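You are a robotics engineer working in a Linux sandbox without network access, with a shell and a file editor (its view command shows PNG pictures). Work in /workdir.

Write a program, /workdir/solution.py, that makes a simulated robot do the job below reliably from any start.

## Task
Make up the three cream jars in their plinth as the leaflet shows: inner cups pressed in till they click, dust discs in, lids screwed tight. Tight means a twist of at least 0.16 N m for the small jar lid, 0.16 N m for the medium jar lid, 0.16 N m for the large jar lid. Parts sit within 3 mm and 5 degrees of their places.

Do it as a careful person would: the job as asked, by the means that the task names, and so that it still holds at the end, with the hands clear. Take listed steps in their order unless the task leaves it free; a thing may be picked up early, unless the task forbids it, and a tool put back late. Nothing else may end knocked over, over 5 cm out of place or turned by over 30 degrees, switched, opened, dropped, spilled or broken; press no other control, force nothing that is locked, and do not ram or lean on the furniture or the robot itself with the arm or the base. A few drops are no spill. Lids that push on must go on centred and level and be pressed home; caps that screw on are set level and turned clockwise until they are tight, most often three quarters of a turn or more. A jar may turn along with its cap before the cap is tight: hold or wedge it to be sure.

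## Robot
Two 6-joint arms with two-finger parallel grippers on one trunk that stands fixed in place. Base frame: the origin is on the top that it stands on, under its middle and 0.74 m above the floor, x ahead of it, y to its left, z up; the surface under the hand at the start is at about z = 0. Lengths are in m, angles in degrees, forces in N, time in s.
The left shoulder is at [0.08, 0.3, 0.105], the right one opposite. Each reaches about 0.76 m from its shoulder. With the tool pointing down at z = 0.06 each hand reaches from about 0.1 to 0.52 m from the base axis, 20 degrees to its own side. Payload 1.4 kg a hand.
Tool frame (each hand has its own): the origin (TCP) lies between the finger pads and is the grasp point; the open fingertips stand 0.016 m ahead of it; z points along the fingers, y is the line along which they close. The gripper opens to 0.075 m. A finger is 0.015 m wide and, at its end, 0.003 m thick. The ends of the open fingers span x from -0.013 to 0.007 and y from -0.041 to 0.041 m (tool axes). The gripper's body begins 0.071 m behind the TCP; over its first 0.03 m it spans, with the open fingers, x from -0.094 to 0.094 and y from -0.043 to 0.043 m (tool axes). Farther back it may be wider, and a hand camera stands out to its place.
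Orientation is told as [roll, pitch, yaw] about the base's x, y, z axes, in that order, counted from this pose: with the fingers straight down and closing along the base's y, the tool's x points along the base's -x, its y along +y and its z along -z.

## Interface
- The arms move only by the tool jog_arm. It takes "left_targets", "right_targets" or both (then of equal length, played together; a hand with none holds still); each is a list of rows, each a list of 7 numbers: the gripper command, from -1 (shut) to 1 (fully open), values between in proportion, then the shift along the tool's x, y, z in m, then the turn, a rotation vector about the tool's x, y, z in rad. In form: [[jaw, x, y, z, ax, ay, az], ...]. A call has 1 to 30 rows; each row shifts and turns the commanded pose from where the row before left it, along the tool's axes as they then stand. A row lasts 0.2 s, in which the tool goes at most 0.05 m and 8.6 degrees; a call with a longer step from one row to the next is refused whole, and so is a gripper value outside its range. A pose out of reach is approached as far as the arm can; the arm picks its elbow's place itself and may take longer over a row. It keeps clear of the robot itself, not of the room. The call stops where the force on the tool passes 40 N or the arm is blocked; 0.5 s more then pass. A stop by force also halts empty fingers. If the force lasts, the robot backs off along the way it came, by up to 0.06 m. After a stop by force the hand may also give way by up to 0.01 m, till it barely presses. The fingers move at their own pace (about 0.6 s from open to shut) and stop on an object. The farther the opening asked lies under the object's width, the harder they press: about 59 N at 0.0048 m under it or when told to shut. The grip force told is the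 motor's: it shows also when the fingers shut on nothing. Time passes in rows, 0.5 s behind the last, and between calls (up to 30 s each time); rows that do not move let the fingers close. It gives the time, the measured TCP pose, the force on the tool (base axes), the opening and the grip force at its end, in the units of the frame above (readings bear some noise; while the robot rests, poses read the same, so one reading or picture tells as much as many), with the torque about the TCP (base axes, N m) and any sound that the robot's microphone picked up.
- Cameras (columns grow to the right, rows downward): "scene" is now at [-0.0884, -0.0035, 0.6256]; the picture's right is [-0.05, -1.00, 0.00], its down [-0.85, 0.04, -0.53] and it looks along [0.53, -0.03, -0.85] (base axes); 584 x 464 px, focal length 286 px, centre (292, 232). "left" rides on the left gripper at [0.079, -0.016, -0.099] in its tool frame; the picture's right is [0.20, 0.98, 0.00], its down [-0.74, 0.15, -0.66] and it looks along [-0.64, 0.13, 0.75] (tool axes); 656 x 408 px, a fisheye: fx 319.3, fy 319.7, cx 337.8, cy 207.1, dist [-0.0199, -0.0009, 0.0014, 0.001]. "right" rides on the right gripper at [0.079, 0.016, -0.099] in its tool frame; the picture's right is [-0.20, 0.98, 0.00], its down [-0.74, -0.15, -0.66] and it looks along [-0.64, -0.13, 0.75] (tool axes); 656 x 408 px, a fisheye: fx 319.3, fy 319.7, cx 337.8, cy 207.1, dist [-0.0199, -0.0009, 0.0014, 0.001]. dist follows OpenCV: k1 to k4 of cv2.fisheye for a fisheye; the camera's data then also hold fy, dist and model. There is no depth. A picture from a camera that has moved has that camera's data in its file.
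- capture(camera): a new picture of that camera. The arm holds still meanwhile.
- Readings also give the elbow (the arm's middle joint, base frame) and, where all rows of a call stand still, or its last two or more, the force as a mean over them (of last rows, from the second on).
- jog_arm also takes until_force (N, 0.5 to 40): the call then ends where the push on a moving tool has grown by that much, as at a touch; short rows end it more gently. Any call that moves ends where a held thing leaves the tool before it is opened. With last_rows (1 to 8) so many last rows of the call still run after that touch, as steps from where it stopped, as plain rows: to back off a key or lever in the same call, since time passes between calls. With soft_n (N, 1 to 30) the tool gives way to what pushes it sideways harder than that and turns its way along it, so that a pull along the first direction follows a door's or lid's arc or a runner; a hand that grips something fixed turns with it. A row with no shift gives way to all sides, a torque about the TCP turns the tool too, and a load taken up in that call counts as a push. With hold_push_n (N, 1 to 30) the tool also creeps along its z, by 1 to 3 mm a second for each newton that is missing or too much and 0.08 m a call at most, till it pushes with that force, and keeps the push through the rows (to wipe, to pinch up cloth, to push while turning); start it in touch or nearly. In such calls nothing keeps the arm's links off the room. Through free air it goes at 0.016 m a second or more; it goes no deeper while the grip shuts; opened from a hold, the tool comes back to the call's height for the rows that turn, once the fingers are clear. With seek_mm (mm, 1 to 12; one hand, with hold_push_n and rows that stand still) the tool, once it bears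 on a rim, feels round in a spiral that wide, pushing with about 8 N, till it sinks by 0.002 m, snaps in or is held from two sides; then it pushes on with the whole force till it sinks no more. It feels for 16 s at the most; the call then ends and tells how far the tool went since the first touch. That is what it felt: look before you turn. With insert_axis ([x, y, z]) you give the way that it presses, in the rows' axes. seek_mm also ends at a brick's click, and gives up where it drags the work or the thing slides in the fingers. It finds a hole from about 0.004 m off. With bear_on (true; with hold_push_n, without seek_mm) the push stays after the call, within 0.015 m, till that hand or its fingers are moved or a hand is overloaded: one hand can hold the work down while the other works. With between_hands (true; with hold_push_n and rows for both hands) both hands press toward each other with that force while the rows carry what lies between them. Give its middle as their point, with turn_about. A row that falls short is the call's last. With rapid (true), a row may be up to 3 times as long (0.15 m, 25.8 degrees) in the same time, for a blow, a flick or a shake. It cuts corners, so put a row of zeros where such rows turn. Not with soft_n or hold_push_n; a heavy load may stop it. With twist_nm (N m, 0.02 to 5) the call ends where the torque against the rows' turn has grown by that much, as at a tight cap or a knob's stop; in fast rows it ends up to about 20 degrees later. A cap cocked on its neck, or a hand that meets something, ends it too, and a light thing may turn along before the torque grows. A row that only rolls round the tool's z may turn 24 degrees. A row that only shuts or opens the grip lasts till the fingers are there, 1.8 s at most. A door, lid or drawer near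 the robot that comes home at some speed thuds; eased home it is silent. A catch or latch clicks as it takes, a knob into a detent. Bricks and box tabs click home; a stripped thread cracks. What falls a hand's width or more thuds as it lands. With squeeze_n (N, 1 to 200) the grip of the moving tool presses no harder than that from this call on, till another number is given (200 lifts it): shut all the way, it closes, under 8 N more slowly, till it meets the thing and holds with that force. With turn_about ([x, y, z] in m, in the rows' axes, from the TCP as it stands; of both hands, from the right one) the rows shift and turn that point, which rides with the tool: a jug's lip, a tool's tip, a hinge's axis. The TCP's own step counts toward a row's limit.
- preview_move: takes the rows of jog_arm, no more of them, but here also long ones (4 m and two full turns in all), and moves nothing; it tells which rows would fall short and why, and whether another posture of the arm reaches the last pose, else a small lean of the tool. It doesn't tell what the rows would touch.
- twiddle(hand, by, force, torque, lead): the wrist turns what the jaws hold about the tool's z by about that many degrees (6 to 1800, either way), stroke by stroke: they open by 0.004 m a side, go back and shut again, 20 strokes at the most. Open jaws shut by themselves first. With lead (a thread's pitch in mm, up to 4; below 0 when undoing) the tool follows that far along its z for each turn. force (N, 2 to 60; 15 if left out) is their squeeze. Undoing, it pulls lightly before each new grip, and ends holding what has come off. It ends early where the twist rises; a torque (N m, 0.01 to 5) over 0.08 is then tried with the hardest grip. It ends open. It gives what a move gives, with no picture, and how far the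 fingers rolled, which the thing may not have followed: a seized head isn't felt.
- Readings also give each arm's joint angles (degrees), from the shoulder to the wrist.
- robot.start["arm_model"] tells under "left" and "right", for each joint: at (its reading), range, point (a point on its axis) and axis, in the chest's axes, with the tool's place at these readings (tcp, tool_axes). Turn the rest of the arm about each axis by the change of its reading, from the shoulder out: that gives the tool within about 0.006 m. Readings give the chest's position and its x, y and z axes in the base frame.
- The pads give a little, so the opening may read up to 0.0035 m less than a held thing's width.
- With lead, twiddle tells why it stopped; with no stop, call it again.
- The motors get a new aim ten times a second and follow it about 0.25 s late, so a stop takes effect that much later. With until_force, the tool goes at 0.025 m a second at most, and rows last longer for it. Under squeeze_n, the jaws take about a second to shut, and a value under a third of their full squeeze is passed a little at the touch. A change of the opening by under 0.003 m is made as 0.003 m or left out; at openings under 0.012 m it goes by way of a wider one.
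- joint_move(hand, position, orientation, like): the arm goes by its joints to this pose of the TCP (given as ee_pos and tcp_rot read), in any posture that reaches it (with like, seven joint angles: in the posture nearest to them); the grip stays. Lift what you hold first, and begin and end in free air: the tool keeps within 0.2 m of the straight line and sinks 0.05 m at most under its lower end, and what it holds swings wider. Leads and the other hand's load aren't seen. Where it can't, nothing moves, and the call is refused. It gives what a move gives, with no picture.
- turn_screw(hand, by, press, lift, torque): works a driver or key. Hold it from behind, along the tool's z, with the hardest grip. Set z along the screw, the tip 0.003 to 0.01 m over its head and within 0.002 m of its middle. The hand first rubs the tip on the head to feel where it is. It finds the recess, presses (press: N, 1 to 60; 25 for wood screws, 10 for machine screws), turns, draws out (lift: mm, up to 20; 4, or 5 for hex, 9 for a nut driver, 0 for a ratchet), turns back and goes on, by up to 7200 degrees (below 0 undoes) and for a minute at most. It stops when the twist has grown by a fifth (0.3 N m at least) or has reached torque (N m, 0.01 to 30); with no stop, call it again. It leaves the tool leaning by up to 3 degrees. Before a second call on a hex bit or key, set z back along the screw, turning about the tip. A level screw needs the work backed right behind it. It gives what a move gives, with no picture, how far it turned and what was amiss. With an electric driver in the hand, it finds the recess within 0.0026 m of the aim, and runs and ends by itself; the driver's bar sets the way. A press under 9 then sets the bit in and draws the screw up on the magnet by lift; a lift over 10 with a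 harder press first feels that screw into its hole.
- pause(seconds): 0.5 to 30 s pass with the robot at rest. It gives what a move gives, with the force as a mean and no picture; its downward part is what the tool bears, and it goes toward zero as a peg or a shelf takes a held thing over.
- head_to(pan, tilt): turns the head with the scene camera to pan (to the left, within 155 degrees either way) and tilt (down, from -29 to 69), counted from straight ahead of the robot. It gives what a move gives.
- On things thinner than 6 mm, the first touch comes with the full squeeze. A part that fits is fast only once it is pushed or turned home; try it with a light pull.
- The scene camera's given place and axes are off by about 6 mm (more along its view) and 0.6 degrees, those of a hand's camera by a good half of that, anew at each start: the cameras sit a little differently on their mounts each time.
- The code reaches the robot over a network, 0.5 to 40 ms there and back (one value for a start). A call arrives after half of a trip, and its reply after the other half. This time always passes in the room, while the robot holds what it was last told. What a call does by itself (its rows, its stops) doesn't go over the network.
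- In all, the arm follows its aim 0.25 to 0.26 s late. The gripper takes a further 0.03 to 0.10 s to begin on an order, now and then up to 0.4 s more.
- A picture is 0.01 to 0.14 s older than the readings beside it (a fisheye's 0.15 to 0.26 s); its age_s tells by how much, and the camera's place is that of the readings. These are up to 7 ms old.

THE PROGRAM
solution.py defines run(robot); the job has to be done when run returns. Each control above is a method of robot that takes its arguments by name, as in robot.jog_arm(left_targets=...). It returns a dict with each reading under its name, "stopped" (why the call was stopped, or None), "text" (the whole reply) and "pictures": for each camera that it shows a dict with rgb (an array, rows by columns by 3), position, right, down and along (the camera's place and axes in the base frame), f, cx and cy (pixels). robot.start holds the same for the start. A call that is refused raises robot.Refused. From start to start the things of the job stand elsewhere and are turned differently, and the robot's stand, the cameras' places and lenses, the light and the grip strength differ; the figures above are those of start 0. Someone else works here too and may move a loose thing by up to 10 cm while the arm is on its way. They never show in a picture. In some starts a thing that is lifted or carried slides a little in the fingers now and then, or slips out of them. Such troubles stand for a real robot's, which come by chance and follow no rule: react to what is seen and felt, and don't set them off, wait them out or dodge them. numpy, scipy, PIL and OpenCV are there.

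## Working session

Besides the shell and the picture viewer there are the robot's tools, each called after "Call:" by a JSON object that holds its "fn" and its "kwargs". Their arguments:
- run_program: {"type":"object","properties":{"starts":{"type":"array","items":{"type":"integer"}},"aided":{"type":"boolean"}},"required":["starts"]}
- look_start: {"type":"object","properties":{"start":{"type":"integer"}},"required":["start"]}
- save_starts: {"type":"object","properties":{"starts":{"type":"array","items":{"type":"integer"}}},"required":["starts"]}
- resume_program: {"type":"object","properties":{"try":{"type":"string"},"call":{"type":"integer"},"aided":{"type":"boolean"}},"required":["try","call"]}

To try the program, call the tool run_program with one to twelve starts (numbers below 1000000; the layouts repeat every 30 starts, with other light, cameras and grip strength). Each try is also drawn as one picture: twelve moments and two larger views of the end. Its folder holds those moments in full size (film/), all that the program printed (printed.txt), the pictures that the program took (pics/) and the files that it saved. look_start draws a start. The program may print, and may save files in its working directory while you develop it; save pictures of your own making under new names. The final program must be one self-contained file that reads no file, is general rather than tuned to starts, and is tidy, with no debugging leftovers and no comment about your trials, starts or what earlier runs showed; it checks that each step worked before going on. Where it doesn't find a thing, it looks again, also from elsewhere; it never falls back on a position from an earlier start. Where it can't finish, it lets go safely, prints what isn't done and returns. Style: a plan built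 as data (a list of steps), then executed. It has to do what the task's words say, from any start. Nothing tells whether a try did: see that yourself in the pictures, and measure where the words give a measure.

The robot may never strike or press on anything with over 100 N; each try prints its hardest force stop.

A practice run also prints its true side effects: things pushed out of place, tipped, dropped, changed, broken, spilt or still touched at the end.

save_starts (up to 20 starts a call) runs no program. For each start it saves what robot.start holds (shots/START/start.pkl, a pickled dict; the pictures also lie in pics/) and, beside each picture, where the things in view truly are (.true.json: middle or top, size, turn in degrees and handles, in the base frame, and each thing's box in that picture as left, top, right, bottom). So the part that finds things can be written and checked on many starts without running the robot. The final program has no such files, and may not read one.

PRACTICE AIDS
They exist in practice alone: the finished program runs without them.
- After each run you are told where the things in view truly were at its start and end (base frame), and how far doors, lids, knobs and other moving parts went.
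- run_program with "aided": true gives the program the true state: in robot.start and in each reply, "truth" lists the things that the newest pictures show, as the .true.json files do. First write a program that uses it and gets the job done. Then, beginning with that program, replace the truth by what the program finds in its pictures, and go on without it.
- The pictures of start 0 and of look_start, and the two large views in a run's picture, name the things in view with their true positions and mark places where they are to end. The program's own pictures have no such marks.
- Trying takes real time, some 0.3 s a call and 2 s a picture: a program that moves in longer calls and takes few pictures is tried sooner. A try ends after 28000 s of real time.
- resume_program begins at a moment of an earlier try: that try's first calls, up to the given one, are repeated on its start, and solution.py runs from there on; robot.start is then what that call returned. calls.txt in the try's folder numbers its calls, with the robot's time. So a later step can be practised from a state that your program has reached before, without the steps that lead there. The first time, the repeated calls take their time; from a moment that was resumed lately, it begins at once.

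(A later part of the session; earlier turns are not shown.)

```bash
cd /workdir && cat src/f_search.py src/g_moves.py
```

```text
from e_bench import *
# ---------------------------------------------------------------- finding the plinth and the parts

MAP_POINTS = np.insert(np.mgrid[-0.12:0.62:0.002, -0.62:0.62:0.002].transpose(1, 2, 0), 2, 0.025, axis=2)
LEAFLET = solid(Hull([(x, y, z) for x, z in ((0.165, 0), (0.25, 0.27), (0.5, 0.27), (0.5, 0)) for y in (-0.22, 0.29)]))
FOUND = 0.56         # the support that bears a loose part out
SIGHT = 0.34         # how far a hand camera tells parts apart


def find_plinth(picture, blockers=()):
    """The plinth's pose from a picture of the whole bench, or None."""
    guesses = [pose(rot(UP * turn * DEG), (x, y, PLINTH_TOP))
               for x in (0.22, 0.32, 0.42) for y in np.arange(-0.2, 0.21, 0.1) for turn in range(-24, 25, 6)]

    def level(guess):
        return near(pose(rot(UP * bearing(guess[:3, 0])), (*guess[:2, 3], PLINTH_TOP)),
                    (0.02, 0.02, 0.0005), (0.001, 0.001, 0.1))

    fit = picture.find(PLINTH, guesses, 0.06, level, blockers, keep=5)
    return flattened(fit.pose) if fit.support > 0.35 else None


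def flattened(plinth):
    return pose(rot(UP * bearing(plinth[:3, 0])), (*plinth[:2, 3], PLINTH_TOP))


@functools.cache
def ring_filter(radius):
    y, x = np.mgrid[-20:21, -20:21]
    turn, weight = np.arctan2(y, x), np.exp(-0.5 * ((np.hypot(x, y) - radius) / 1.2) ** 2)
    return np.float32(np.array([-np.cos(turn), -np.sin(turn), np.cos(2 * turn), np.sin(2 * turn)]) * weight / weight.sum() / 2)


def shades(rgb):
    """The colour key of the parts that each pixel could belong to, or -1."""
    red, green, blue = np.moveaxis(np.log(rgb + 12), -1, 0)
    return np.select([green - blue > 0.3, red - green > 0.17, (red > 4.1) & (red - green > -0.12)],
                     [GOLD.argmax(), PINK.argmax(), LIGHT.argmax()], -1)


def right_colour(picture, bench, part, place):
    """The share of a part's outline that the picture fills with its colour."""
    pixels = picture.edges(part.shape, place, bench.things([part]))[1]
    if len(pixels) < 8:
        return 0.0
    weights = shares(pixels)
    inside = [np.int32(pixels + (weights @ pixels - pixels) * share + 0.5) for share in (0.15, 0.45)]
    return np.mean([weights @ (shades(picture.rgb[at[:, 1], at[:, 0]]) == part.colour) for at in inside])


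def blobs(picture, bench):
    """Roundish patches of about a part's size, the clearest first: their colours and places."""
    pixels = np.float32(picture.pixels(MAP_POINTS))
    overhead = cv2.remap(np.float32(picture.channels / picture.faint), pixels, None, cv2.INTER_LINEAR,
                         borderMode=cv2.BORDER_REPLICATE)
    slopes = np.array(np.gradient(cv2.GaussianBlur(overhead, (0, 0), 0.8), axis=(1, 0)))
    x, y = slopes / (np.hypot(*slopes) + 0.4)
    planes = (x, y, x * x - y * y, 2 * x * y)
    roundness = np.max([sum(cv2.filter2D(plane, -1, kernel) for plane, kernel in zip(planes, ring_filter(radius)))
                        for radius in (7, 8.5, 10, 11.5, 13, 14.5, 16)], axis=0)
    colour = shades(cv2.blur(cv2.remap(picture.rgb, pixels, None, cv2.INTER_LINEAR), (9, 9)))
    score = np.take_along_axis(roundness, colour[..., None], 2)[..., 0] * (picture.covers(pixels) & (colour >= 0))
    peaks = (score == cv2.dilate(score, np.ones((15, 15)))) & (score > 0.14)
    order = np.argsort(-score[peaks])
    colours, points = colour[peaks][order], MAP_POINTS[peaks][order]
    shown = ~picture.hidden(points, [(LEAFLET, bench.board)])
    return list(zip(colours[shown], points[shown]))


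def landed(bench, part, R, point):
    """The pose of a part that is turned like this and let down over a point."""
    place = pose(R, (*point[:2], 0.0)) @ pose(p=-part.shape.middle)
    corners = carry(place, part.shape.corners)
    floor = np.where(bench.on_plinth(corners) & bench.on_plinth(point), PLINTH_TOP, bench.ground(corners, -0.003))
    for other in bench.parts.values():
        if other.home:
            over_it = np.linalg.norm(corners[:, :2] - other.pose[:2, 3], axis=1) < other.half - 0.004
            floor = np.maximum(floor, over_it * (other.pose[2, 3] + other.height - 0.008 * (other.kind == "disc")))
    return shifted(place, UP * (floor - corners[:, 2]).max())


def stances(bench, part, point):
    """The ways a part may stand near a point, and the ways it may have fallen."""
    spins = [rot(UP * part.period * k / 4) for k in range(4)] if part.period else [np.eye(3)]
    leans = [np.eye(3)]
    outside, local = bench.off_board(point), carry(inverse(bench.board), point)
    for axis in (0, 1):
        if abs(outside[axis]) < part.half + 0.012 and outside[1 - axis] < part.half + 0.012:
            outward = bench.board[:3, axis] * np.sign(local[axis])
            leans += [rot(np.cross(UP, outward) * lean * DEG) for lean in (12, 24)]
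    about = [heading(turn * DEG) for turn in range(0, 360, 30)]
    if part.kind == "disc":
        fallen = [rot(axis * lean * DEG) @ rot(UP * bearing(axis)) for axis in about for lean in (40, 156)]
    else:
        fallen = [rot(axis * 90 * DEG) @ rot(UP * bearing(axis)) for axis in about]
        fallen += [rot(X_AXIS * np.pi) @ spin for spin in spins]
    return ([landed(bench, part, lean @ spin, point) for lean in leans for spin in spins],
            [landed(bench, part, R, point) for R in fallen])


def resting(bench, part, guess):
    """A prior: about this pose, with the part's lowest point on the ground."""
    about = near(guess, 0.01, 10 * DEG)
    if bench.on_plinth(carry(guess, part.shape.middle)):
        return about

    def prior(place):
        corners = carry(place, part.shape.corners)
        return np.r_[about(place), (corners[:, 2] - bench.ground(corners, -0.003)).min() / 0.0015]
    return prior


def refind(picture, bench, part, guesses, reach, keep=2):
    fit = picture.find(part.shape, guesses, reach, lambda guess: resting(bench, part, guess), bench.things([part]), keep)
    fit.support = min(fit.support, 3.5 * fit.breadth)
    fit.support *= min(1.0, right_colour(picture, bench, part, fit.pose) / 0.85, fit.count / 40)
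    return fit


def recognise(picture, bench, part, point):
    """Fits a part near a point, however it stands or lies."""
    standing, fallen = (refind(picture, bench, part, guesses, 0.02) for guesses in stances(bench, part, point))
    return fallen if fallen.evidence > standing.evidence + 10 and fallen.support > standing.support + 0.05 else standing


def in_view(picture, bench, part, place):
    return (np.linalg.norm(place[:3, 3] - picture.camera[:3, 3]) < SIGHT - 0.03
            and picture.edges(part.shape, place, bench.things([part]))[4] > 0.8)


def survey(picture, bench, loose, anywhere=False):
    """Brings the loose parts in a hand camera's picture up to date, and gives those that it shows."""
    shown, hints = [], [(part.colour, part.trace) for part in loose if part.trace is not None]
    for part in loose:
        if part.pose is not None and in_view(picture, bench, part, part.pose):
            fit = refind(picture, bench, part, [part.pose], 0.01) if part.sure else None
            if fit and fit.support > FOUND:
                part.pose = fit.pose
                shown.append(part)
            else:
                hints.append((part.colour, part.middle))
                part.pose, part.sure = None, False
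    if any(part.pose is None for part in loose):
        patches = hints + [(colour, point) for colour, point in blobs(picture, bench)
                           if np.linalg.norm(point - picture.camera[:3, 3]) < SIGHT
                           and (anywhere or not bench.on_plinth(point, -0.004))]
        sought = [part for part in loose if not part.sure]
        for part in seek(picture, bench, sought, patches, FOUND, 8 if anywhere else 3):
            part.sure = True
            shown.append(part)
    return shown


def seek(picture, bench, sought, patches, least, spare):
    """Matches parts with the patches of a picture that no other part accounts for; gives those matched."""
    known = [part for part in bench.parts.values() if part.pose is not None and part not in sought and not part.home]
    kept, matches = {part: part.pose for part in sought}, []
    for part in sought:
        part.pose = None
    for colour in {part.colour for part in sought if kept[part] is None}:
        parts, points = [part for part in sought if part.colour == colour], []
        for shade, point in patches:
            if (shade == colour and all(np.linalg.norm(point - other.middle) > other.half + 0.008 for other in known)
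                    and all(np.linalg.norm(point[:2] - other[:2]) > 0.012 for other in points)):
                points.append(point)
        fits = [[recognise(picture, bench, part, point) for point in points[:len(parts) + spare]] for part in parts]
        matches += assign(parts, fits, [least + 0.1 * (kept[part] is not None) for part in parts])
    for part in sought:
        part.pose = kept[part]
    for part, fit in matches:
        part.pose = fit.pose
    return [part for part, _ in matches]


def assign(parts, fits, least):
    """Gives each part at most one of its fits, and no two parts the same place."""
    worth = np.array([[fit.count * (fit.support - bar) * (fit.view > 0.65) for fit in row]
                      for row, bar in zip(fits, least)]).clip(0)
    for first, second in itertools.combinations(range(worth.shape[1]), 2):
        a, b = (carry(fits[worth[:, k].argmax()][k].pose, parts[worth[:, k].argmax()].shape.middle) for k in (first, second))
        if np.linalg.norm(a - b) < 0.028 and worth[:, second].any():
            for row, values in zip(fits, worth):
                if values[second] > values[first]:
                    row[first], values[first] = row[second], values[second]
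                values[second] = 0
    return [(parts[i], fits[i][j]) for i, j in zip(*linear_sum_assignment(-worth)) if worth[i, j] > 0]
from f_search import *
# ---------------------------------------------------------------- getting about

TRAVEL_HEIGHT = 0.13
TRAVEL_GAP = 0.012


def over(point, yaw, height):
    return pose(rot(UP * yaw) @ TOOL_DOWN, (point[0], point[1], height))


def yaw_of(tool):
    return bearing(np.cross(tool[:3, 1], UP))


def backed(tool, distance):
    return tool @ pose(p=-UP * distance)


def outline(arm):
    """Points on the hand and on what it holds, in the tool's frame."""
    points = hand_points(round(arm.opening, 3))
    return points if arm.held is None else np.vstack([points, carry(arm.grip, arm.held.shape.corners)])


def aloft(arm, goal):
    """The pose at travelling height over a goal, or None."""
    height = max(TRAVEL_HEIGHT, 0.094 + outline(arm)[:, 2].max())
    return arm.leaned(shifted(goal, UP * max(0.0, height - goal[2, 3])))


def clear_way(arm, bench, goal):
    """Whether a pose is near by, with nothing in the straight way to it."""
    here, points = arm.tool, outline(arm)
    step = pose_step(inverse(here) @ goal)
    if np.linalg.norm(step[:3]) > 0.12 or np.linalg.norm(step[3:]) > 45 * DEG:
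        return False
    marks = [between(here, goal, share) for share in np.linspace(0, 1, 9)[1:]]
    return all(arm.reaches(mark, 0.0) and bench.clearance(carry(mark, points)) > 0.008 for mark in marks)


def swing_route(arm, bench, first, last):
    """Joint angles along the freest way between two postures, drawing the hand in if need be."""
    points, routes = outline(arm), []
    tucked = [np.r_[end[0], 0, 100 * DEG, 70 * DEG, 90 * DEG, end[5]] for end in (first, last)]
    for marks in ([first, last], [first, tucked[0], last], [first, tucked[1], last], [first, *tucked, last]):
        route = [a + (b - a) * share for a, b in zip(marks, marks[1:])
                 for share in np.linspace(0, 1, 2 + int(np.abs(b - a).max() / (7 * DEG)))[1:]]
        if bench.plinth is None:
            routes.append((-len(marks), route))
            continue
        gap = min((bench.clearance(carry(arm.chain.true(joints), points)) for joints in route[:-1]), default=1)
        routes.append((-min(gap, TRAVEL_GAP), route))
        if gap > TRAVEL_GAP:
            break
    return min(routes, key=lambda entry: entry[0])[1]


def travel(arm, bench, goal):
    """Goes to a pose: straight where that is free, else up, over everything and down."""
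    if goal is None:
        raise Trouble("a place is out of reach")
    if bench.plinth is None or not clear_way(arm, bench, goal):
        ends = [aloft(arm, place) for place in (arm.tool, goal)]
        if ends[1] is None:
            raise Trouble("a place is out of reach")
        first, last = (arm.joints if end is None else arm.joints_for(end) for end in ends)
        route = [first, *swing_route(arm, bench, first, last)]
        if ends[0] is not None and arm.tool[2, 3] < TRAVEL_HEIGHT - 0.03:
            arm.draw(ends[0])
        arm.trim = np.eye(4)
        if arm.follow([arm.chain.read(joints) for joints in route])["stopped"]:
            raise Trouble("the arm met something on its way")
        if np.abs(arm.joints - last).max() > 2 * DEG:
            arm.glide(ends[1])
        if ends[1][2, 3] < goal[2, 3] + 0.002:
            return
    if arm.glide(goal, 0.7)["stopped"]:
        raise Trouble("the hand met something on its way")


def withdraw(arm, clear, further=0.02):
    """Draws the tool back along its axis until it is clear of a part, and then a little further."""
    for distance, go in ((clear, arm.draw), (further, arm.glide)):
        goal = arm.leaned(backed(arm.tool, distance), carry(arm.tool, UP * (TIP - distance)))
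        go(backed(arm.tool, distance) if goal is None else goal)


def park(arm, bench):
    out = arm.sign * 62 * DEG
    goal = arm.leaned(over(arm.base + 0.19 * heading(out), out, 0.15))
    if np.linalg.norm(arm.tool[:3, 3] - goal[:3, 3]) > 0.025:
        travel(arm, bench, goal)


def lookout(arm, point, yaw=None):
    """A pose at travelling height from which the hand camera sees a point well, or None."""
    yaw = arm.azimuth(point) if yaw is None else yaw
    for drawn_in in (0, 0.04, 0.08, 0.12, -0.04, -0.08):
        spot = point - drawn_in * heading(arm.azimuth(point))
        goal = arm.leaned(over(spot, yaw, TRAVEL_HEIGHT + 0.004), np.r_[spot[:2], 0.02], 24 * DEG)
        if goal is not None:
            return goal
    return None


# ---------------------------------------------------------------- looking with a hand camera


def snap(arm, bench):
    """Takes a picture with the hand camera, placed by the plinth where that is in view."""
    arm.take(arm.robot.pause(seconds=0.5))
    picture = Picture(arm.robot.capture(camera=arm.side)["pictures"][arm.side], arm.tool @ arm.chain.mount())
    mount_picture(arm, picture)
    fit = sight_plinth(picture, bench, rough=len(arm.chain.views) < 3)
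    if fit is not None:
        anchor(arm, bench, inverse(picture.camera) @ fit.pose, fit.info)
        mount_picture(arm, picture)
    return picture


def mount_picture(arm, picture):
    tool = arm.tool
    picture.camera, picture.blockers = tool @ arm.chain.mount(), [(hand_shape(round(arm.opening, 3)), tool)]
    if arm.held:
        picture.blockers.append((arm.held.shape, tool @ arm.grip))


def sight_plinth(picture, bench, rough):
    others = bench.placed()
    if len(picture.edges(PLINTH, bench.plinth, others)[0]) < 45:
        return None
    for reach, turns, least, count in [(0.006, [0], 0.45, 32), (0.04, np.arange(-10.5, 11, 3.5), 0.5, 55)][rough:]:
        guesses = [bench.plinth @ pose(rot(UP * turn * DEG)) for turn in turns]
        fit = picture.find(PLINTH, guesses, reach, lambda guess: near(guess, 0.02, 0.1), others)
        if fit.support > least and fit.count > count and fit.breadth > 0.06:
            return picture.fit(PLINTH, fit.pose, near(fit.pose, 0.02, 0.1), others, (2, 1.5))
    return None


def anchor(arm, bench, seen, info):
    """Squares the arm's calibration with a sight of the plinth, or notes that the plinth has moved."""
    chain, joints = arm.chain, arm.joints + arm.play

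    def amiss(slack):
        step = pose_step(inverse(bench.plinth) @ chain.true(joints) @ chain.mount() @ seen)
        return np.linalg.solve(info + np.diag((slack * VIEW_SPREAD) ** -2), info @ step)

    step = amiss(np.array([20, 20, 2, 2, 2, 20]))
    if len(chain.views) >= CALIBRATION_VIEWS - 2 and (np.hypot(*step[:2]) > 0.004 or abs(step[5]) > 1.2 * DEG):
        bench.move_plinth(bench.plinth @ step_pose(step * [1, 1, 0, 0, 0, 1]))
    elif all(np.linalg.norm(joints - old[0]) > 12 * DEG for old in chain.views):
        chain.learn_plinth(joints, seen, info, bench.plinth)
    arm.trim = bench.plinth @ inverse(step_pose(amiss(np.array([4, 4, 2, 2, 2, 4])))) @ inverse(bench.plinth)


def study_fingers(arm, data):
    """Finds where the camera sits on the hand from its picture of the empty fingers."""
    picture = Picture(data, arm.chain.told_mount)
    guesses = [pose(p=UP * z) for z in (-0.006, -0.003, 0, 0.003, 0.006)]
    fit = picture.find(hand_shape(round(arm.opening, 4)), guesses, 0.01, lambda _: near(np.eye(4), 0.004, 0.25 * DEG))
    if fit.support > 0.6:
        arm.chain.learn_fingers(inverse(picture.camera) @ fit.pose, fit.info)
    return fit.support > 0.6


def study_grip(arm, picture):
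    """Finds how the held part sits in the fingers; tells whether it could."""
    part, tool = arm.held, arm.tool
    picture.blockers, bite = picture.blockers[:1], UP * (TIP - BITE)

    def pinched(guess):
        about = near(guess, 0.003, 5 * DEG)

        def prior(place):
            grip = inverse(tool) @ place
            return np.r_[about(place), (grip[:3, 3] + grip[:3, 2] * part.tips)[1] / 0.001, grip[1, 2] / (2 * DEG)]
        return prior

    for reach, turns in ((0.004, [0]), (0.012, range(-40, 41, 10))):
        guesses = [tool @ turned(arm.grip, rot(Y_AXIS * turn * DEG), bite) for turn in turns]
        fit = picture.find(part.shape, guesses, reach, pinched)
        if fit.support > 0.6:
            break
    if fit.support > 0.42:
        arm.grip = inverse(tool) @ fit.pose
    mount_picture(arm, picture)
    return fit.support > 0.42


def calibration_poses(arm, bench):
    """Poses that show the plinth and differ as much as they can."""
    lens, choices = Lens(arm.robot.start["pictures"][arm.side]), []
    pockets = carry(bench.plinth, [(x, y, 0) for x, y, _ in POCKETS])
    for turn, radius, roll, lean in itertools.product((-25, 0, 25), (0.2, 0.28, 0.36, 0.43), range(-100, 101, 25), (0, 15)):
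        azimuth = arm.azimuth(pockets[1]) + turn * DEG
        goal = over(arm.base + radius * heading(azimuth), azimuth + roll * DEG, TRAVEL_HEIGHT + 0.005)
        goal = turned(goal, rot(np.cross(heading(azimuth), UP) * lean * DEG), goal[:3, 3])
        pixels = lens.project(carry(inverse(goal @ arm.chain.mount()), pockets))
        if (lens.covers(pixels, 35).all() and pixels[:, 1].mean() < 170 and arm.reaches(goal, 4 * DEG)
                and bench.clearance(carry(goal, outline(arm))) > 0.03):
            choices.append((arm.joints_for(goal), goal))
    chosen = sorted(choices, key=lambda choice: np.linalg.norm(choice[0] - arm.chain.home))[:1]
    weights = np.array([2, 2, 2, 2, 2, 0.7])
    while len(chosen) < min(CALIBRATION_VIEWS, len(choices)):
        chosen.append(max(choices, key=lambda c: min(np.linalg.norm(weights * (c[0] - old[0])) for old in chosen)))
    return [goal for _, goal in chosen[:1] + sorted(chosen[1:], key=lambda choice: choice[0][5])]
```

```bash
cd /workdir && cat src/h_grasps.py src/i_cell.py
```

```text
from g_moves import *
# ---------------------------------------------------------------- choosing grasps and places

MOST_TILT = 40 * DEG         # of the tool
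# How far over its seat a part begins to enter.
ENTRY = {"jar": lambda part: POCKET_DEPTH, "cup": lambda part: part.height - 0.0015,
         "disc": lambda part: 0.0062, "lid": lambda part: 0.01}


@dataclass
class Grasp:
    arm: Arm
    hold: np.ndarray         # the tool's pose in the part's frame
    settled: np.ndarray      # the same once the fingers have squared the part up
    opening: float
    direct: bool             # whether the part can go to its seat like this


def hold_pose(part, yaw, pitch=0.0, roll=0.0):
    height = part.tips + BITE
    if abs(pitch) > 110 * DEG:
        height = min(height, 0.012) - 0.002
    elif part.kind == "disc":
        height += 0.004 * abs(np.sin(pitch)) + 0.005 * abs(np.sin(roll))
    R = rot(UP * yaw) @ TOOL_DOWN @ rot(Y_AXIS * pitch) @ rot(X_AXIS * roll)
    return backed(pose(R, UP * height), TIP - BITE)


def depth(part, hold):
    """How far the tool must draw back for its tips to be clear of the part."""
    return TIP - carry(inverse(hold), part.shape.corners)[:, 2].min()


def free_room(bench, tool, opening, but, backs=(0.0, 0.015)):
    """The least gap to other things as the hand comes down on a pose."""
    points = [carry(backed(tool, back), hand_points(round(opening, 3))) for back in backs]
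    return min(bench.headroom(points[0]) + 0.004, *(bench.clearance(there, but) for there in points))


def holds(part):
    """Ways to take a part as (pitch, roll, yaw), in groups from the best to the worst."""
    yaws = np.arange(0, 359, part.period / DEG if part.period else 15) * DEG
    rolls = (0, 8, 16) if part.period else (0,)
    pitches = (0, 8, 16, 24, 32) if part.kind == "disc" else (0, 8, 16, 24, 32, 40, 52, 58, 70, 90, 142, 148, 160, 180)
    for pitch, roll in sorted(itertools.product(pitches, rolls), key=lambda pair: pair[0] + 1.5 * pair[1]):
        yield [(p * DEG, r * DEG, yaw) for p in {pitch, -pitch} for r in {roll, -roll} for yaw in yaws]


def best_grasp(arm, bench, part, shunned=(), least=0.003):
    """The best way for an arm to take a part as it lies, with its cost, or None."""
    found = []
    for rank, group in enumerate(holds(part)):
        for pitch, roll, yaw in group:
            hold = hold_pose(part, yaw, pitch, roll)
            tool = part.pose @ hold
            slant = angle(tool[:3, 2], -UP)
            if slant > MOST_TILT or any(other is arm and np.linalg.norm(pose_step(inverse(tool) @ old)) < 0.4
                                        for other, old in shunned):
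                continue
            joints = arm.joints_for(tool)
            if arm.chain.room(joints) < 2 * JOINT_MARGIN or not arm.reaches(backed(tool, min(0.02, depth(part, hold)))):
                continue
            for slack in (0.018, 0.012):
                opening = min(OPEN, part.width + slack)
                room = free_room(bench, tool, opening, [part])
                if room > least:
                    cost = (rank + 400 * max(0, 0.009 - room) + 0.4 * abs(joints[5]) + 60 * (0.018 - slack)
                            + 0.3 * abs(joints[5] - arm.joints[5]) + 2 * max(0, 8 * DEG - arm.chain.room(joints)) + slant)
                    found.append((cost, Grasp(arm, hold, hold_pose(part, yaw, pitch), opening, pitch == 0)))
                if room > 0.009:
                    break
        if found and min(cost for cost, _ in found) < rank + 2:
            break
    return min(found, key=lambda entry: entry[0], default=None)


def tool_at_seat(bench, part, grip, yaw, rise=0.0):
    return bench.seat(part) @ pose(rot(UP * yaw), UP * rise) @ inverse(grip)


def seating(arm, bench, part, grip):
    """The best turn at which an arm brings a part to its seat, with its cost, or None."""
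    found = []
    for yaw in np.arange(0, 359, 90 if part.kind == "jar" else 10) * DEG:
        seated, entering = (tool_at_seat(bench, part, grip, yaw, rise) for rise in (0, ENTRY[part.kind](part) + 0.003))
        if not arm.reaches(seated):
            continue
        able = arm.leaned(entering, carry(entering, grip[:3, 3]), 6 * DEG)
        room = free_room(bench, seated, part.width + 0.01, bench.stack(part), (0.0,))
        if able is not None and room > 0.002:
            joints = arm.joints_for(able)
            roll = abs(joints[5] + 95 * DEG) if part.kind == "lid" else 0.2 * abs(joints[5])
            found.append((roll + 60 * angle(able[:3, 2], entering[:3, 2]) + 400 * max(0, 0.008 - room)
                          + 12 * max(0, 7 * DEG - arm.chain.room(joints)), yaw))
    return min(found, default=None)


def free_spots(bench, part, arms):
    """Flat places with room for a part that all these arms reach, the best first."""
    ring = np.array([(part.half * 1.3) * heading(turn * DEG) + UP * z for turn in range(0, 360, 30) for z in (0.012, 0.025)])
    found = []
    for x, y in itertools.product(np.arange(0.09, 0.47, 0.015), np.arange(-0.36, 0.361, 0.015)):
        spot = np.array([x, y, 0.0])
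        radii = [np.linalg.norm(spot - arm.base) for arm in arms]
        if 0.22 < min(radii) and max(radii) < 0.44 and abs(bench.off_board(spot).max()) > part.half + 0.008:
            room = bench.clearance(spot + ring, [part])
            if room > 0.008:
                found.append((max(0, 0.04 - room) + 0.5 * max(0, max(radii) - 0.36) + 0.03 * abs(x - 0.22), spot))
    return [spot for _, spot in sorted(found, key=lambda entry: entry[0])]


def setting_down(arm, bench, taker):
    """The tool's pose that puts the held part down within the taker's reach, as upright as can be."""
    part, grip = arm.held, arm.grip
    spots = free_spots(bench, part, [arm, taker])[:60:3]
    pitch = np.arctan2(grip[0, 2], -grip[2, 2])
    for left_over in np.array([0, 10, 20, 90, 100, 110, 180]) * DEG:
        slant = pitch - np.sign(pitch) * left_over
        if abs(slant) > MOST_TILT:
            continue
        for spot in spots:
            found = []
            for yaw in np.arange(0, 359, 20) * DEG:
                R = over(spot, yaw, 0)[:3, :3] @ rot(Y_AXIS * slant) @ grip[:3, :3]
                tool = landed(bench, part, swing(R[:, 2], UP) @ R if left_over == 0 else R, spot) @ inverse(grip)
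                joints = arm.joints_for(shifted(tool, UP * 0.02))
                if arm.chain.room(joints) > JOINT_MARGIN and arm.reaches(tool):
                    room = free_room(bench, tool, part.width + 0.014, [part])
                    if room > 0.004:
                        found.append((400 * max(0, 0.012 - room) + 0.4 * abs(joints[5] - arm.joints[5])
                                      + 6 * max(0, 10 * DEG - arm.chain.room(joints)), tool))
            if found:
                return min(found, key=lambda entry: entry[0])[1]
    return None


def roll_range(arm, axis, height):
    """The longest run of yaws, in clockwise order, at which the upright tool reaches a point."""
    yaws = arm.azimuth(axis) + np.arange(120, -121, -5) * DEG
    runs = [list(run) for able, run in itertools.groupby(yaws, lambda yaw: arm.reaches(over(axis, yaw, height), 2 * DEG)) if able]
    return max(runs, key=len, default=[])
from h_grasps import *
# ---------------------------------------------------------------- finding, taking and putting down

MOST_SWEEPS = 2


class Cell:
    """The robot at its bench. One arm works at a time, while the other is parked."""

    def __init__(self, robot):
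        self.robot, self.bench = robot, Bench()
        self.arms = [Arm(robot, side) for side in ("left", "right")]
        self.decoys, self.shunned = [], []      # places that held nothing, grasps that failed

    def go(self, arm, goal):
        for other in self.arms:
            if other is not arm:
                park(other, self.bench)
        travel(arm, self.bench, goal)

    def scene(self):
        for arm in self.arms:
            park(arm, self.bench)
        data = self.robot.capture(camera="scene")["pictures"]["scene"]
        return Picture(data, camera_pose(data))

    def overview(self):
        """Looks in a picture of the whole bench for the parts that no hand camera has placed."""
        bench, picture = self.bench, self.scene()
        sought = [part for part in bench.loose() if not part.sure]
        for part in sought:
            part.pose = None
        patches = [(colour, point) for colour, point in blobs(picture, bench) if not bench.on_plinth(point, -0.004)
                   and not any(arm.masks(picture.camera[:3, 3], point) for arm in self.arms)
                   and all(np.linalg.norm(point[:2] - decoy[:2]) > 0.02 for decoy in self.decoys)]
        seek(picture, bench, sought, patches, 0.35, 8)

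    def check_plinth(self):
        """Looks whether the plinth has been moved."""
        picture, plinth = self.scene(), self.bench.plinth
        if picture.fit(PLINTH, plinth, near(plinth, 0.004, DEG), self.bench.placed()).support < 0.3:
            found = find_plinth(picture)
            if found is not None:
                self.bench.move_plinth(found)

    def look(self, arm, anywhere=False):
        picture = snap(arm, self.bench)
        return survey(picture, self.bench, [part for part in self.bench.loose() if part is not arm.held], anywhere)

    def nearest(self, point):
        return min(self.arms, key=lambda arm: np.linalg.norm(point - arm.base))

    def nearest_hand(self, point):
        return min(self.arms, key=lambda arm: np.linalg.norm(point - arm.tool[:3, 3]))

    def look_over(self, spot):
        """Brings the nearer hand camera to bear on a place; gives the arm, or None where it can't."""
        arm = self.nearest(spot)
        goal = lookout(arm, spot)
        if goal is None or self.bench.clearance(carry(goal, outline(arm))) < TRAVEL_GAP:
            return None
        self.go(arm, goal)
        if arm.jaw < OPEN:
            arm.spread(OPEN)
        return arm

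    def look_for(self, part, spots):
        for spot in spots:
            arm = self.look_over(spot)
            if arm and part in self.look(arm, anywhere=True):
                return

    def sweep(self, part):
        """Looks for a part all over the bench with the hand cameras."""
        spots = [carry(self.bench.plinth, (-0.02, y, 0)) for y in (0.08, -0.08)]
        for arm in self.arms:
            spots += [arm.base + radius * heading(-arm.sign * turn * DEG) for radius, turns in
                      ((0.36, (-35, -5, 25, 55, 75)), (0.17, (85, 45, 0, -45))) for turn in turns]
        part.sweeps += 1
        self.look_for(part, spots if part.sweeps <= MOST_SWEEPS else [])
        if part.pose is None:
            self.decoys.clear()
            raise Trouble("it is nowhere to be seen")

    def seaters(self, part):
        """The arms that can put a part in its place, the best first."""
        grip, seat = inverse(hold_pose(part, 0.0)), self.bench.seat(part)[:3, 3]
        options = [(seating(arm, self.bench, part, grip), arm) for arm in self.arms]
        costs = {arm: option[0] + 20 * np.linalg.norm(seat - arm.base) for option, arm in options if option}
        if not costs:
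            raise Trouble("its place is out of reach")
        return [arm for arm in sorted(costs, key=costs.get) if costs[arm] < min(costs.values()) + 1.5]

    def choose(self, part, seaters):
        """The best grasp by either arm, or None."""
        for least in (0.003, -0.001):
            options = [best_grasp(arm, self.bench, part, self.shunned, least) for arm in self.arms]
            options = [(cost + 4 * (grasp.arm not in seaters or not grasp.direct), grasp) for cost, grasp in filter(None, options)]
            if options:
                return min(options, key=lambda option: option[0])[1]
        return None

    def approach(self, part, seaters):
        """Brings a hand just over a part that it has seen from there, and gives the grasp."""
        if part.pose is None and part.trace is not None:
            self.look_for(part, [part.trace])
        part.trace = None
        for attempt in range(6):
            if part.pose is None and attempt < 4:
                self.overview()
            if part.pose is None:
                self.sweep(part)
            spot, grasp = part.middle, self.choose(part, seaters)
            arm = grasp.arm if grasp else self.nearest(spot)
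            self.go(arm, lookout(arm, spot, grasp and yaw_of(part.pose @ grasp.hold)))
            if arm.jaw < OPEN:
                arm.spread(OPEN)
            if part not in self.look(arm, self.bench.on_plinth(spot)) and not part.sure:
                self.decoys.append(spot)
                part.pose = None
                continue
            grasp = self.choose(part, seaters)
            if grasp is None:
                self.shunned.clear()
                raise Trouble("no hand can get at it")
            if grasp.arm is arm and np.linalg.norm(part.middle - spot) < 0.04 and self.poise(part, grasp):
                return grasp
        raise Trouble("it is never where it was seen")

    def poise(self, part, grasp):
        """Looks at a part from close over its grasp; tells whether it is still there."""
        arm, tool, before = grasp.arm, part.pose @ grasp.hold, part.pose
        self.go(arm, arm.leaned(backed(tool, depth(part, grasp.hold) + 0.02), tool[:3, 3]))
        picture = snap(arm, self.bench)
        fit = refind(picture, self.bench, part, [part.pose], 0.006)
        if fit.support < 0.5 or np.linalg.norm(fit.pose[:3, 3] - before[:3, 3]) > 0.012:
            part.pose, part.sure = None, False
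            survey(picture, self.bench, self.bench.loose())
            return False
        spin = 0.0 if part.period else rotvec(before[:3, :3].T @ fit.pose[:3, :3])[2]
        part.pose = fit.pose @ pose(rot(-UP * spin))
        return True

    def take(self, part, grasp):
        """Shuts the poised hand on a part and lifts it."""
        arm, tool, bite = grasp.arm, part.pose @ grasp.hold, UP * (TIP - BITE)
        clear = depth(part, grasp.hold) + 0.005
        self.shunned.append((arm, tool))
        arm.spread(grasp.opening)
        above = arm.leaned(backed(tool, clear), carry(tool, UP * (TIP - clear)))
        if above is None:
            raise Trouble("it is out of reach")
        arm.glide(above, 0.5)
        arm.settle(above, 0.0012, bite, 0.003, tries=4)
        for _ in range(2):
            if not arm.glide(tool, 0.3, until_force=10)["stopped"]:
                break
        if np.linalg.norm(arm.miss(tool, bite)[0]) > 0.007:
            withdraw(arm, clear)
            raise Trouble("the fingers met something on the way down")
        arm.settle(tool, 0.0012, bite, 0.001, tries=5)
        arm.shut(part.squeeze)
        if not part.width - 0.0075 < arm.opening < part.width + 0.004 or arm.opening < 0.0012:
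            arm.spread(grasp.opening)
            withdraw(arm, clear)
            raise Trouble("the fingers did not shut on it")
        self.shunned.pop()
        self.decoys.clear()
        arm.held, arm.grip, part.pose, part.sure = part, inverse(grasp.settled), None, False
        lifted = arm.leaned(shifted(arm.tool, UP * 0.04))
        arm.draw(shifted(arm.tool, UP * 0.04) if lifted is None else lifted)

    def see_hold(self, arm):
        """Takes a picture and finds the held part in it; gives the picture and whether it was found."""
        arm.check_hold()
        picture = snap(arm, self.bench)
        arm.check_hold()
        return picture, study_grip(arm, picture)

    def release(self, arm, slack=0.012):
        part, clear = arm.held, depth(arm.held, inverse(arm.grip)) + 0.004
        part.pose, arm.held = arm.tool @ arm.grip, None
        arm.spread(part.width + slack)
        arm.still(2)
        withdraw(arm, clear)

    def set_down(self, arm, taker):
        """Puts the held part on a free place where the taker can get it."""
        part, tool = arm.held, setting_down(arm, self.bench, taker)
        if tool is None:
            raise Trouble("there is no free place to put it down")
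        seen = arm.leaned(shifted(tool, UP * 0.07), carry(tool, arm.grip[:3, 3]))
        self.go(arm, seen)
        picture, _ = self.see_hold(arm)
        survey(picture, self.bench, [other for other in self.bench.loose() if other is not part and other.pose is not None])
        tool = setting_down(arm, self.bench, taker)
        self.go(arm, None if tool is None else arm.leaned(shifted(tool, UP * 0.02)))
        arm.check_hold()
        arm.glide(shifted(tool, UP * 0.004), 0.3)
        for _ in range(3):
            if carry(arm.tool @ arm.grip, part.shape.corners)[:, 2].min() > self.bench.ground(tool[:3, 3]) + 0.001:
                arm.glide(tool, 0.3, until_force=8)
        self.release(arm, 0.016)
        if tilt(part.pose) < 30 * DEG:
            part.pose = landed(self.bench, part, swing(part.pose[:3, 2], UP) @ part.pose[:3, :3], part.middle)
            part.sure = True

    def fetch(self, part):
        """Gets a part square into a hand that can put it in its place, and gives that arm."""
        seaters = self.seaters(part)
        for _ in range(6):
            grasp = self.approach(part, seaters)
            arm = grasp.arm
            self.take(part, grasp)
            _, seen = self.see_hold(arm)
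            if seen and arm in seaters and angle(arm.grip[:3, 2], -UP) < 7 * DEG:
                return arm
            self.set_down(arm, arm if arm in seaters else seaters[0])
        raise Trouble("it would not sit square in the hand")

    def let_go(self):
        """Leaves both hands empty, open and clear of the work."""
        for arm, _ in itertools.product(self.arms, range(3)):
            if arm.held is not None:
                with contextlib.suppress(Trouble):
                    arm.check_hold()
                    self.set_down(arm, arm)
        for arm in self.arms:
            if arm.tool[2, 3] < TRAVEL_HEIGHT - 0.03:
                withdraw(arm, 0.02, 0.01)
```

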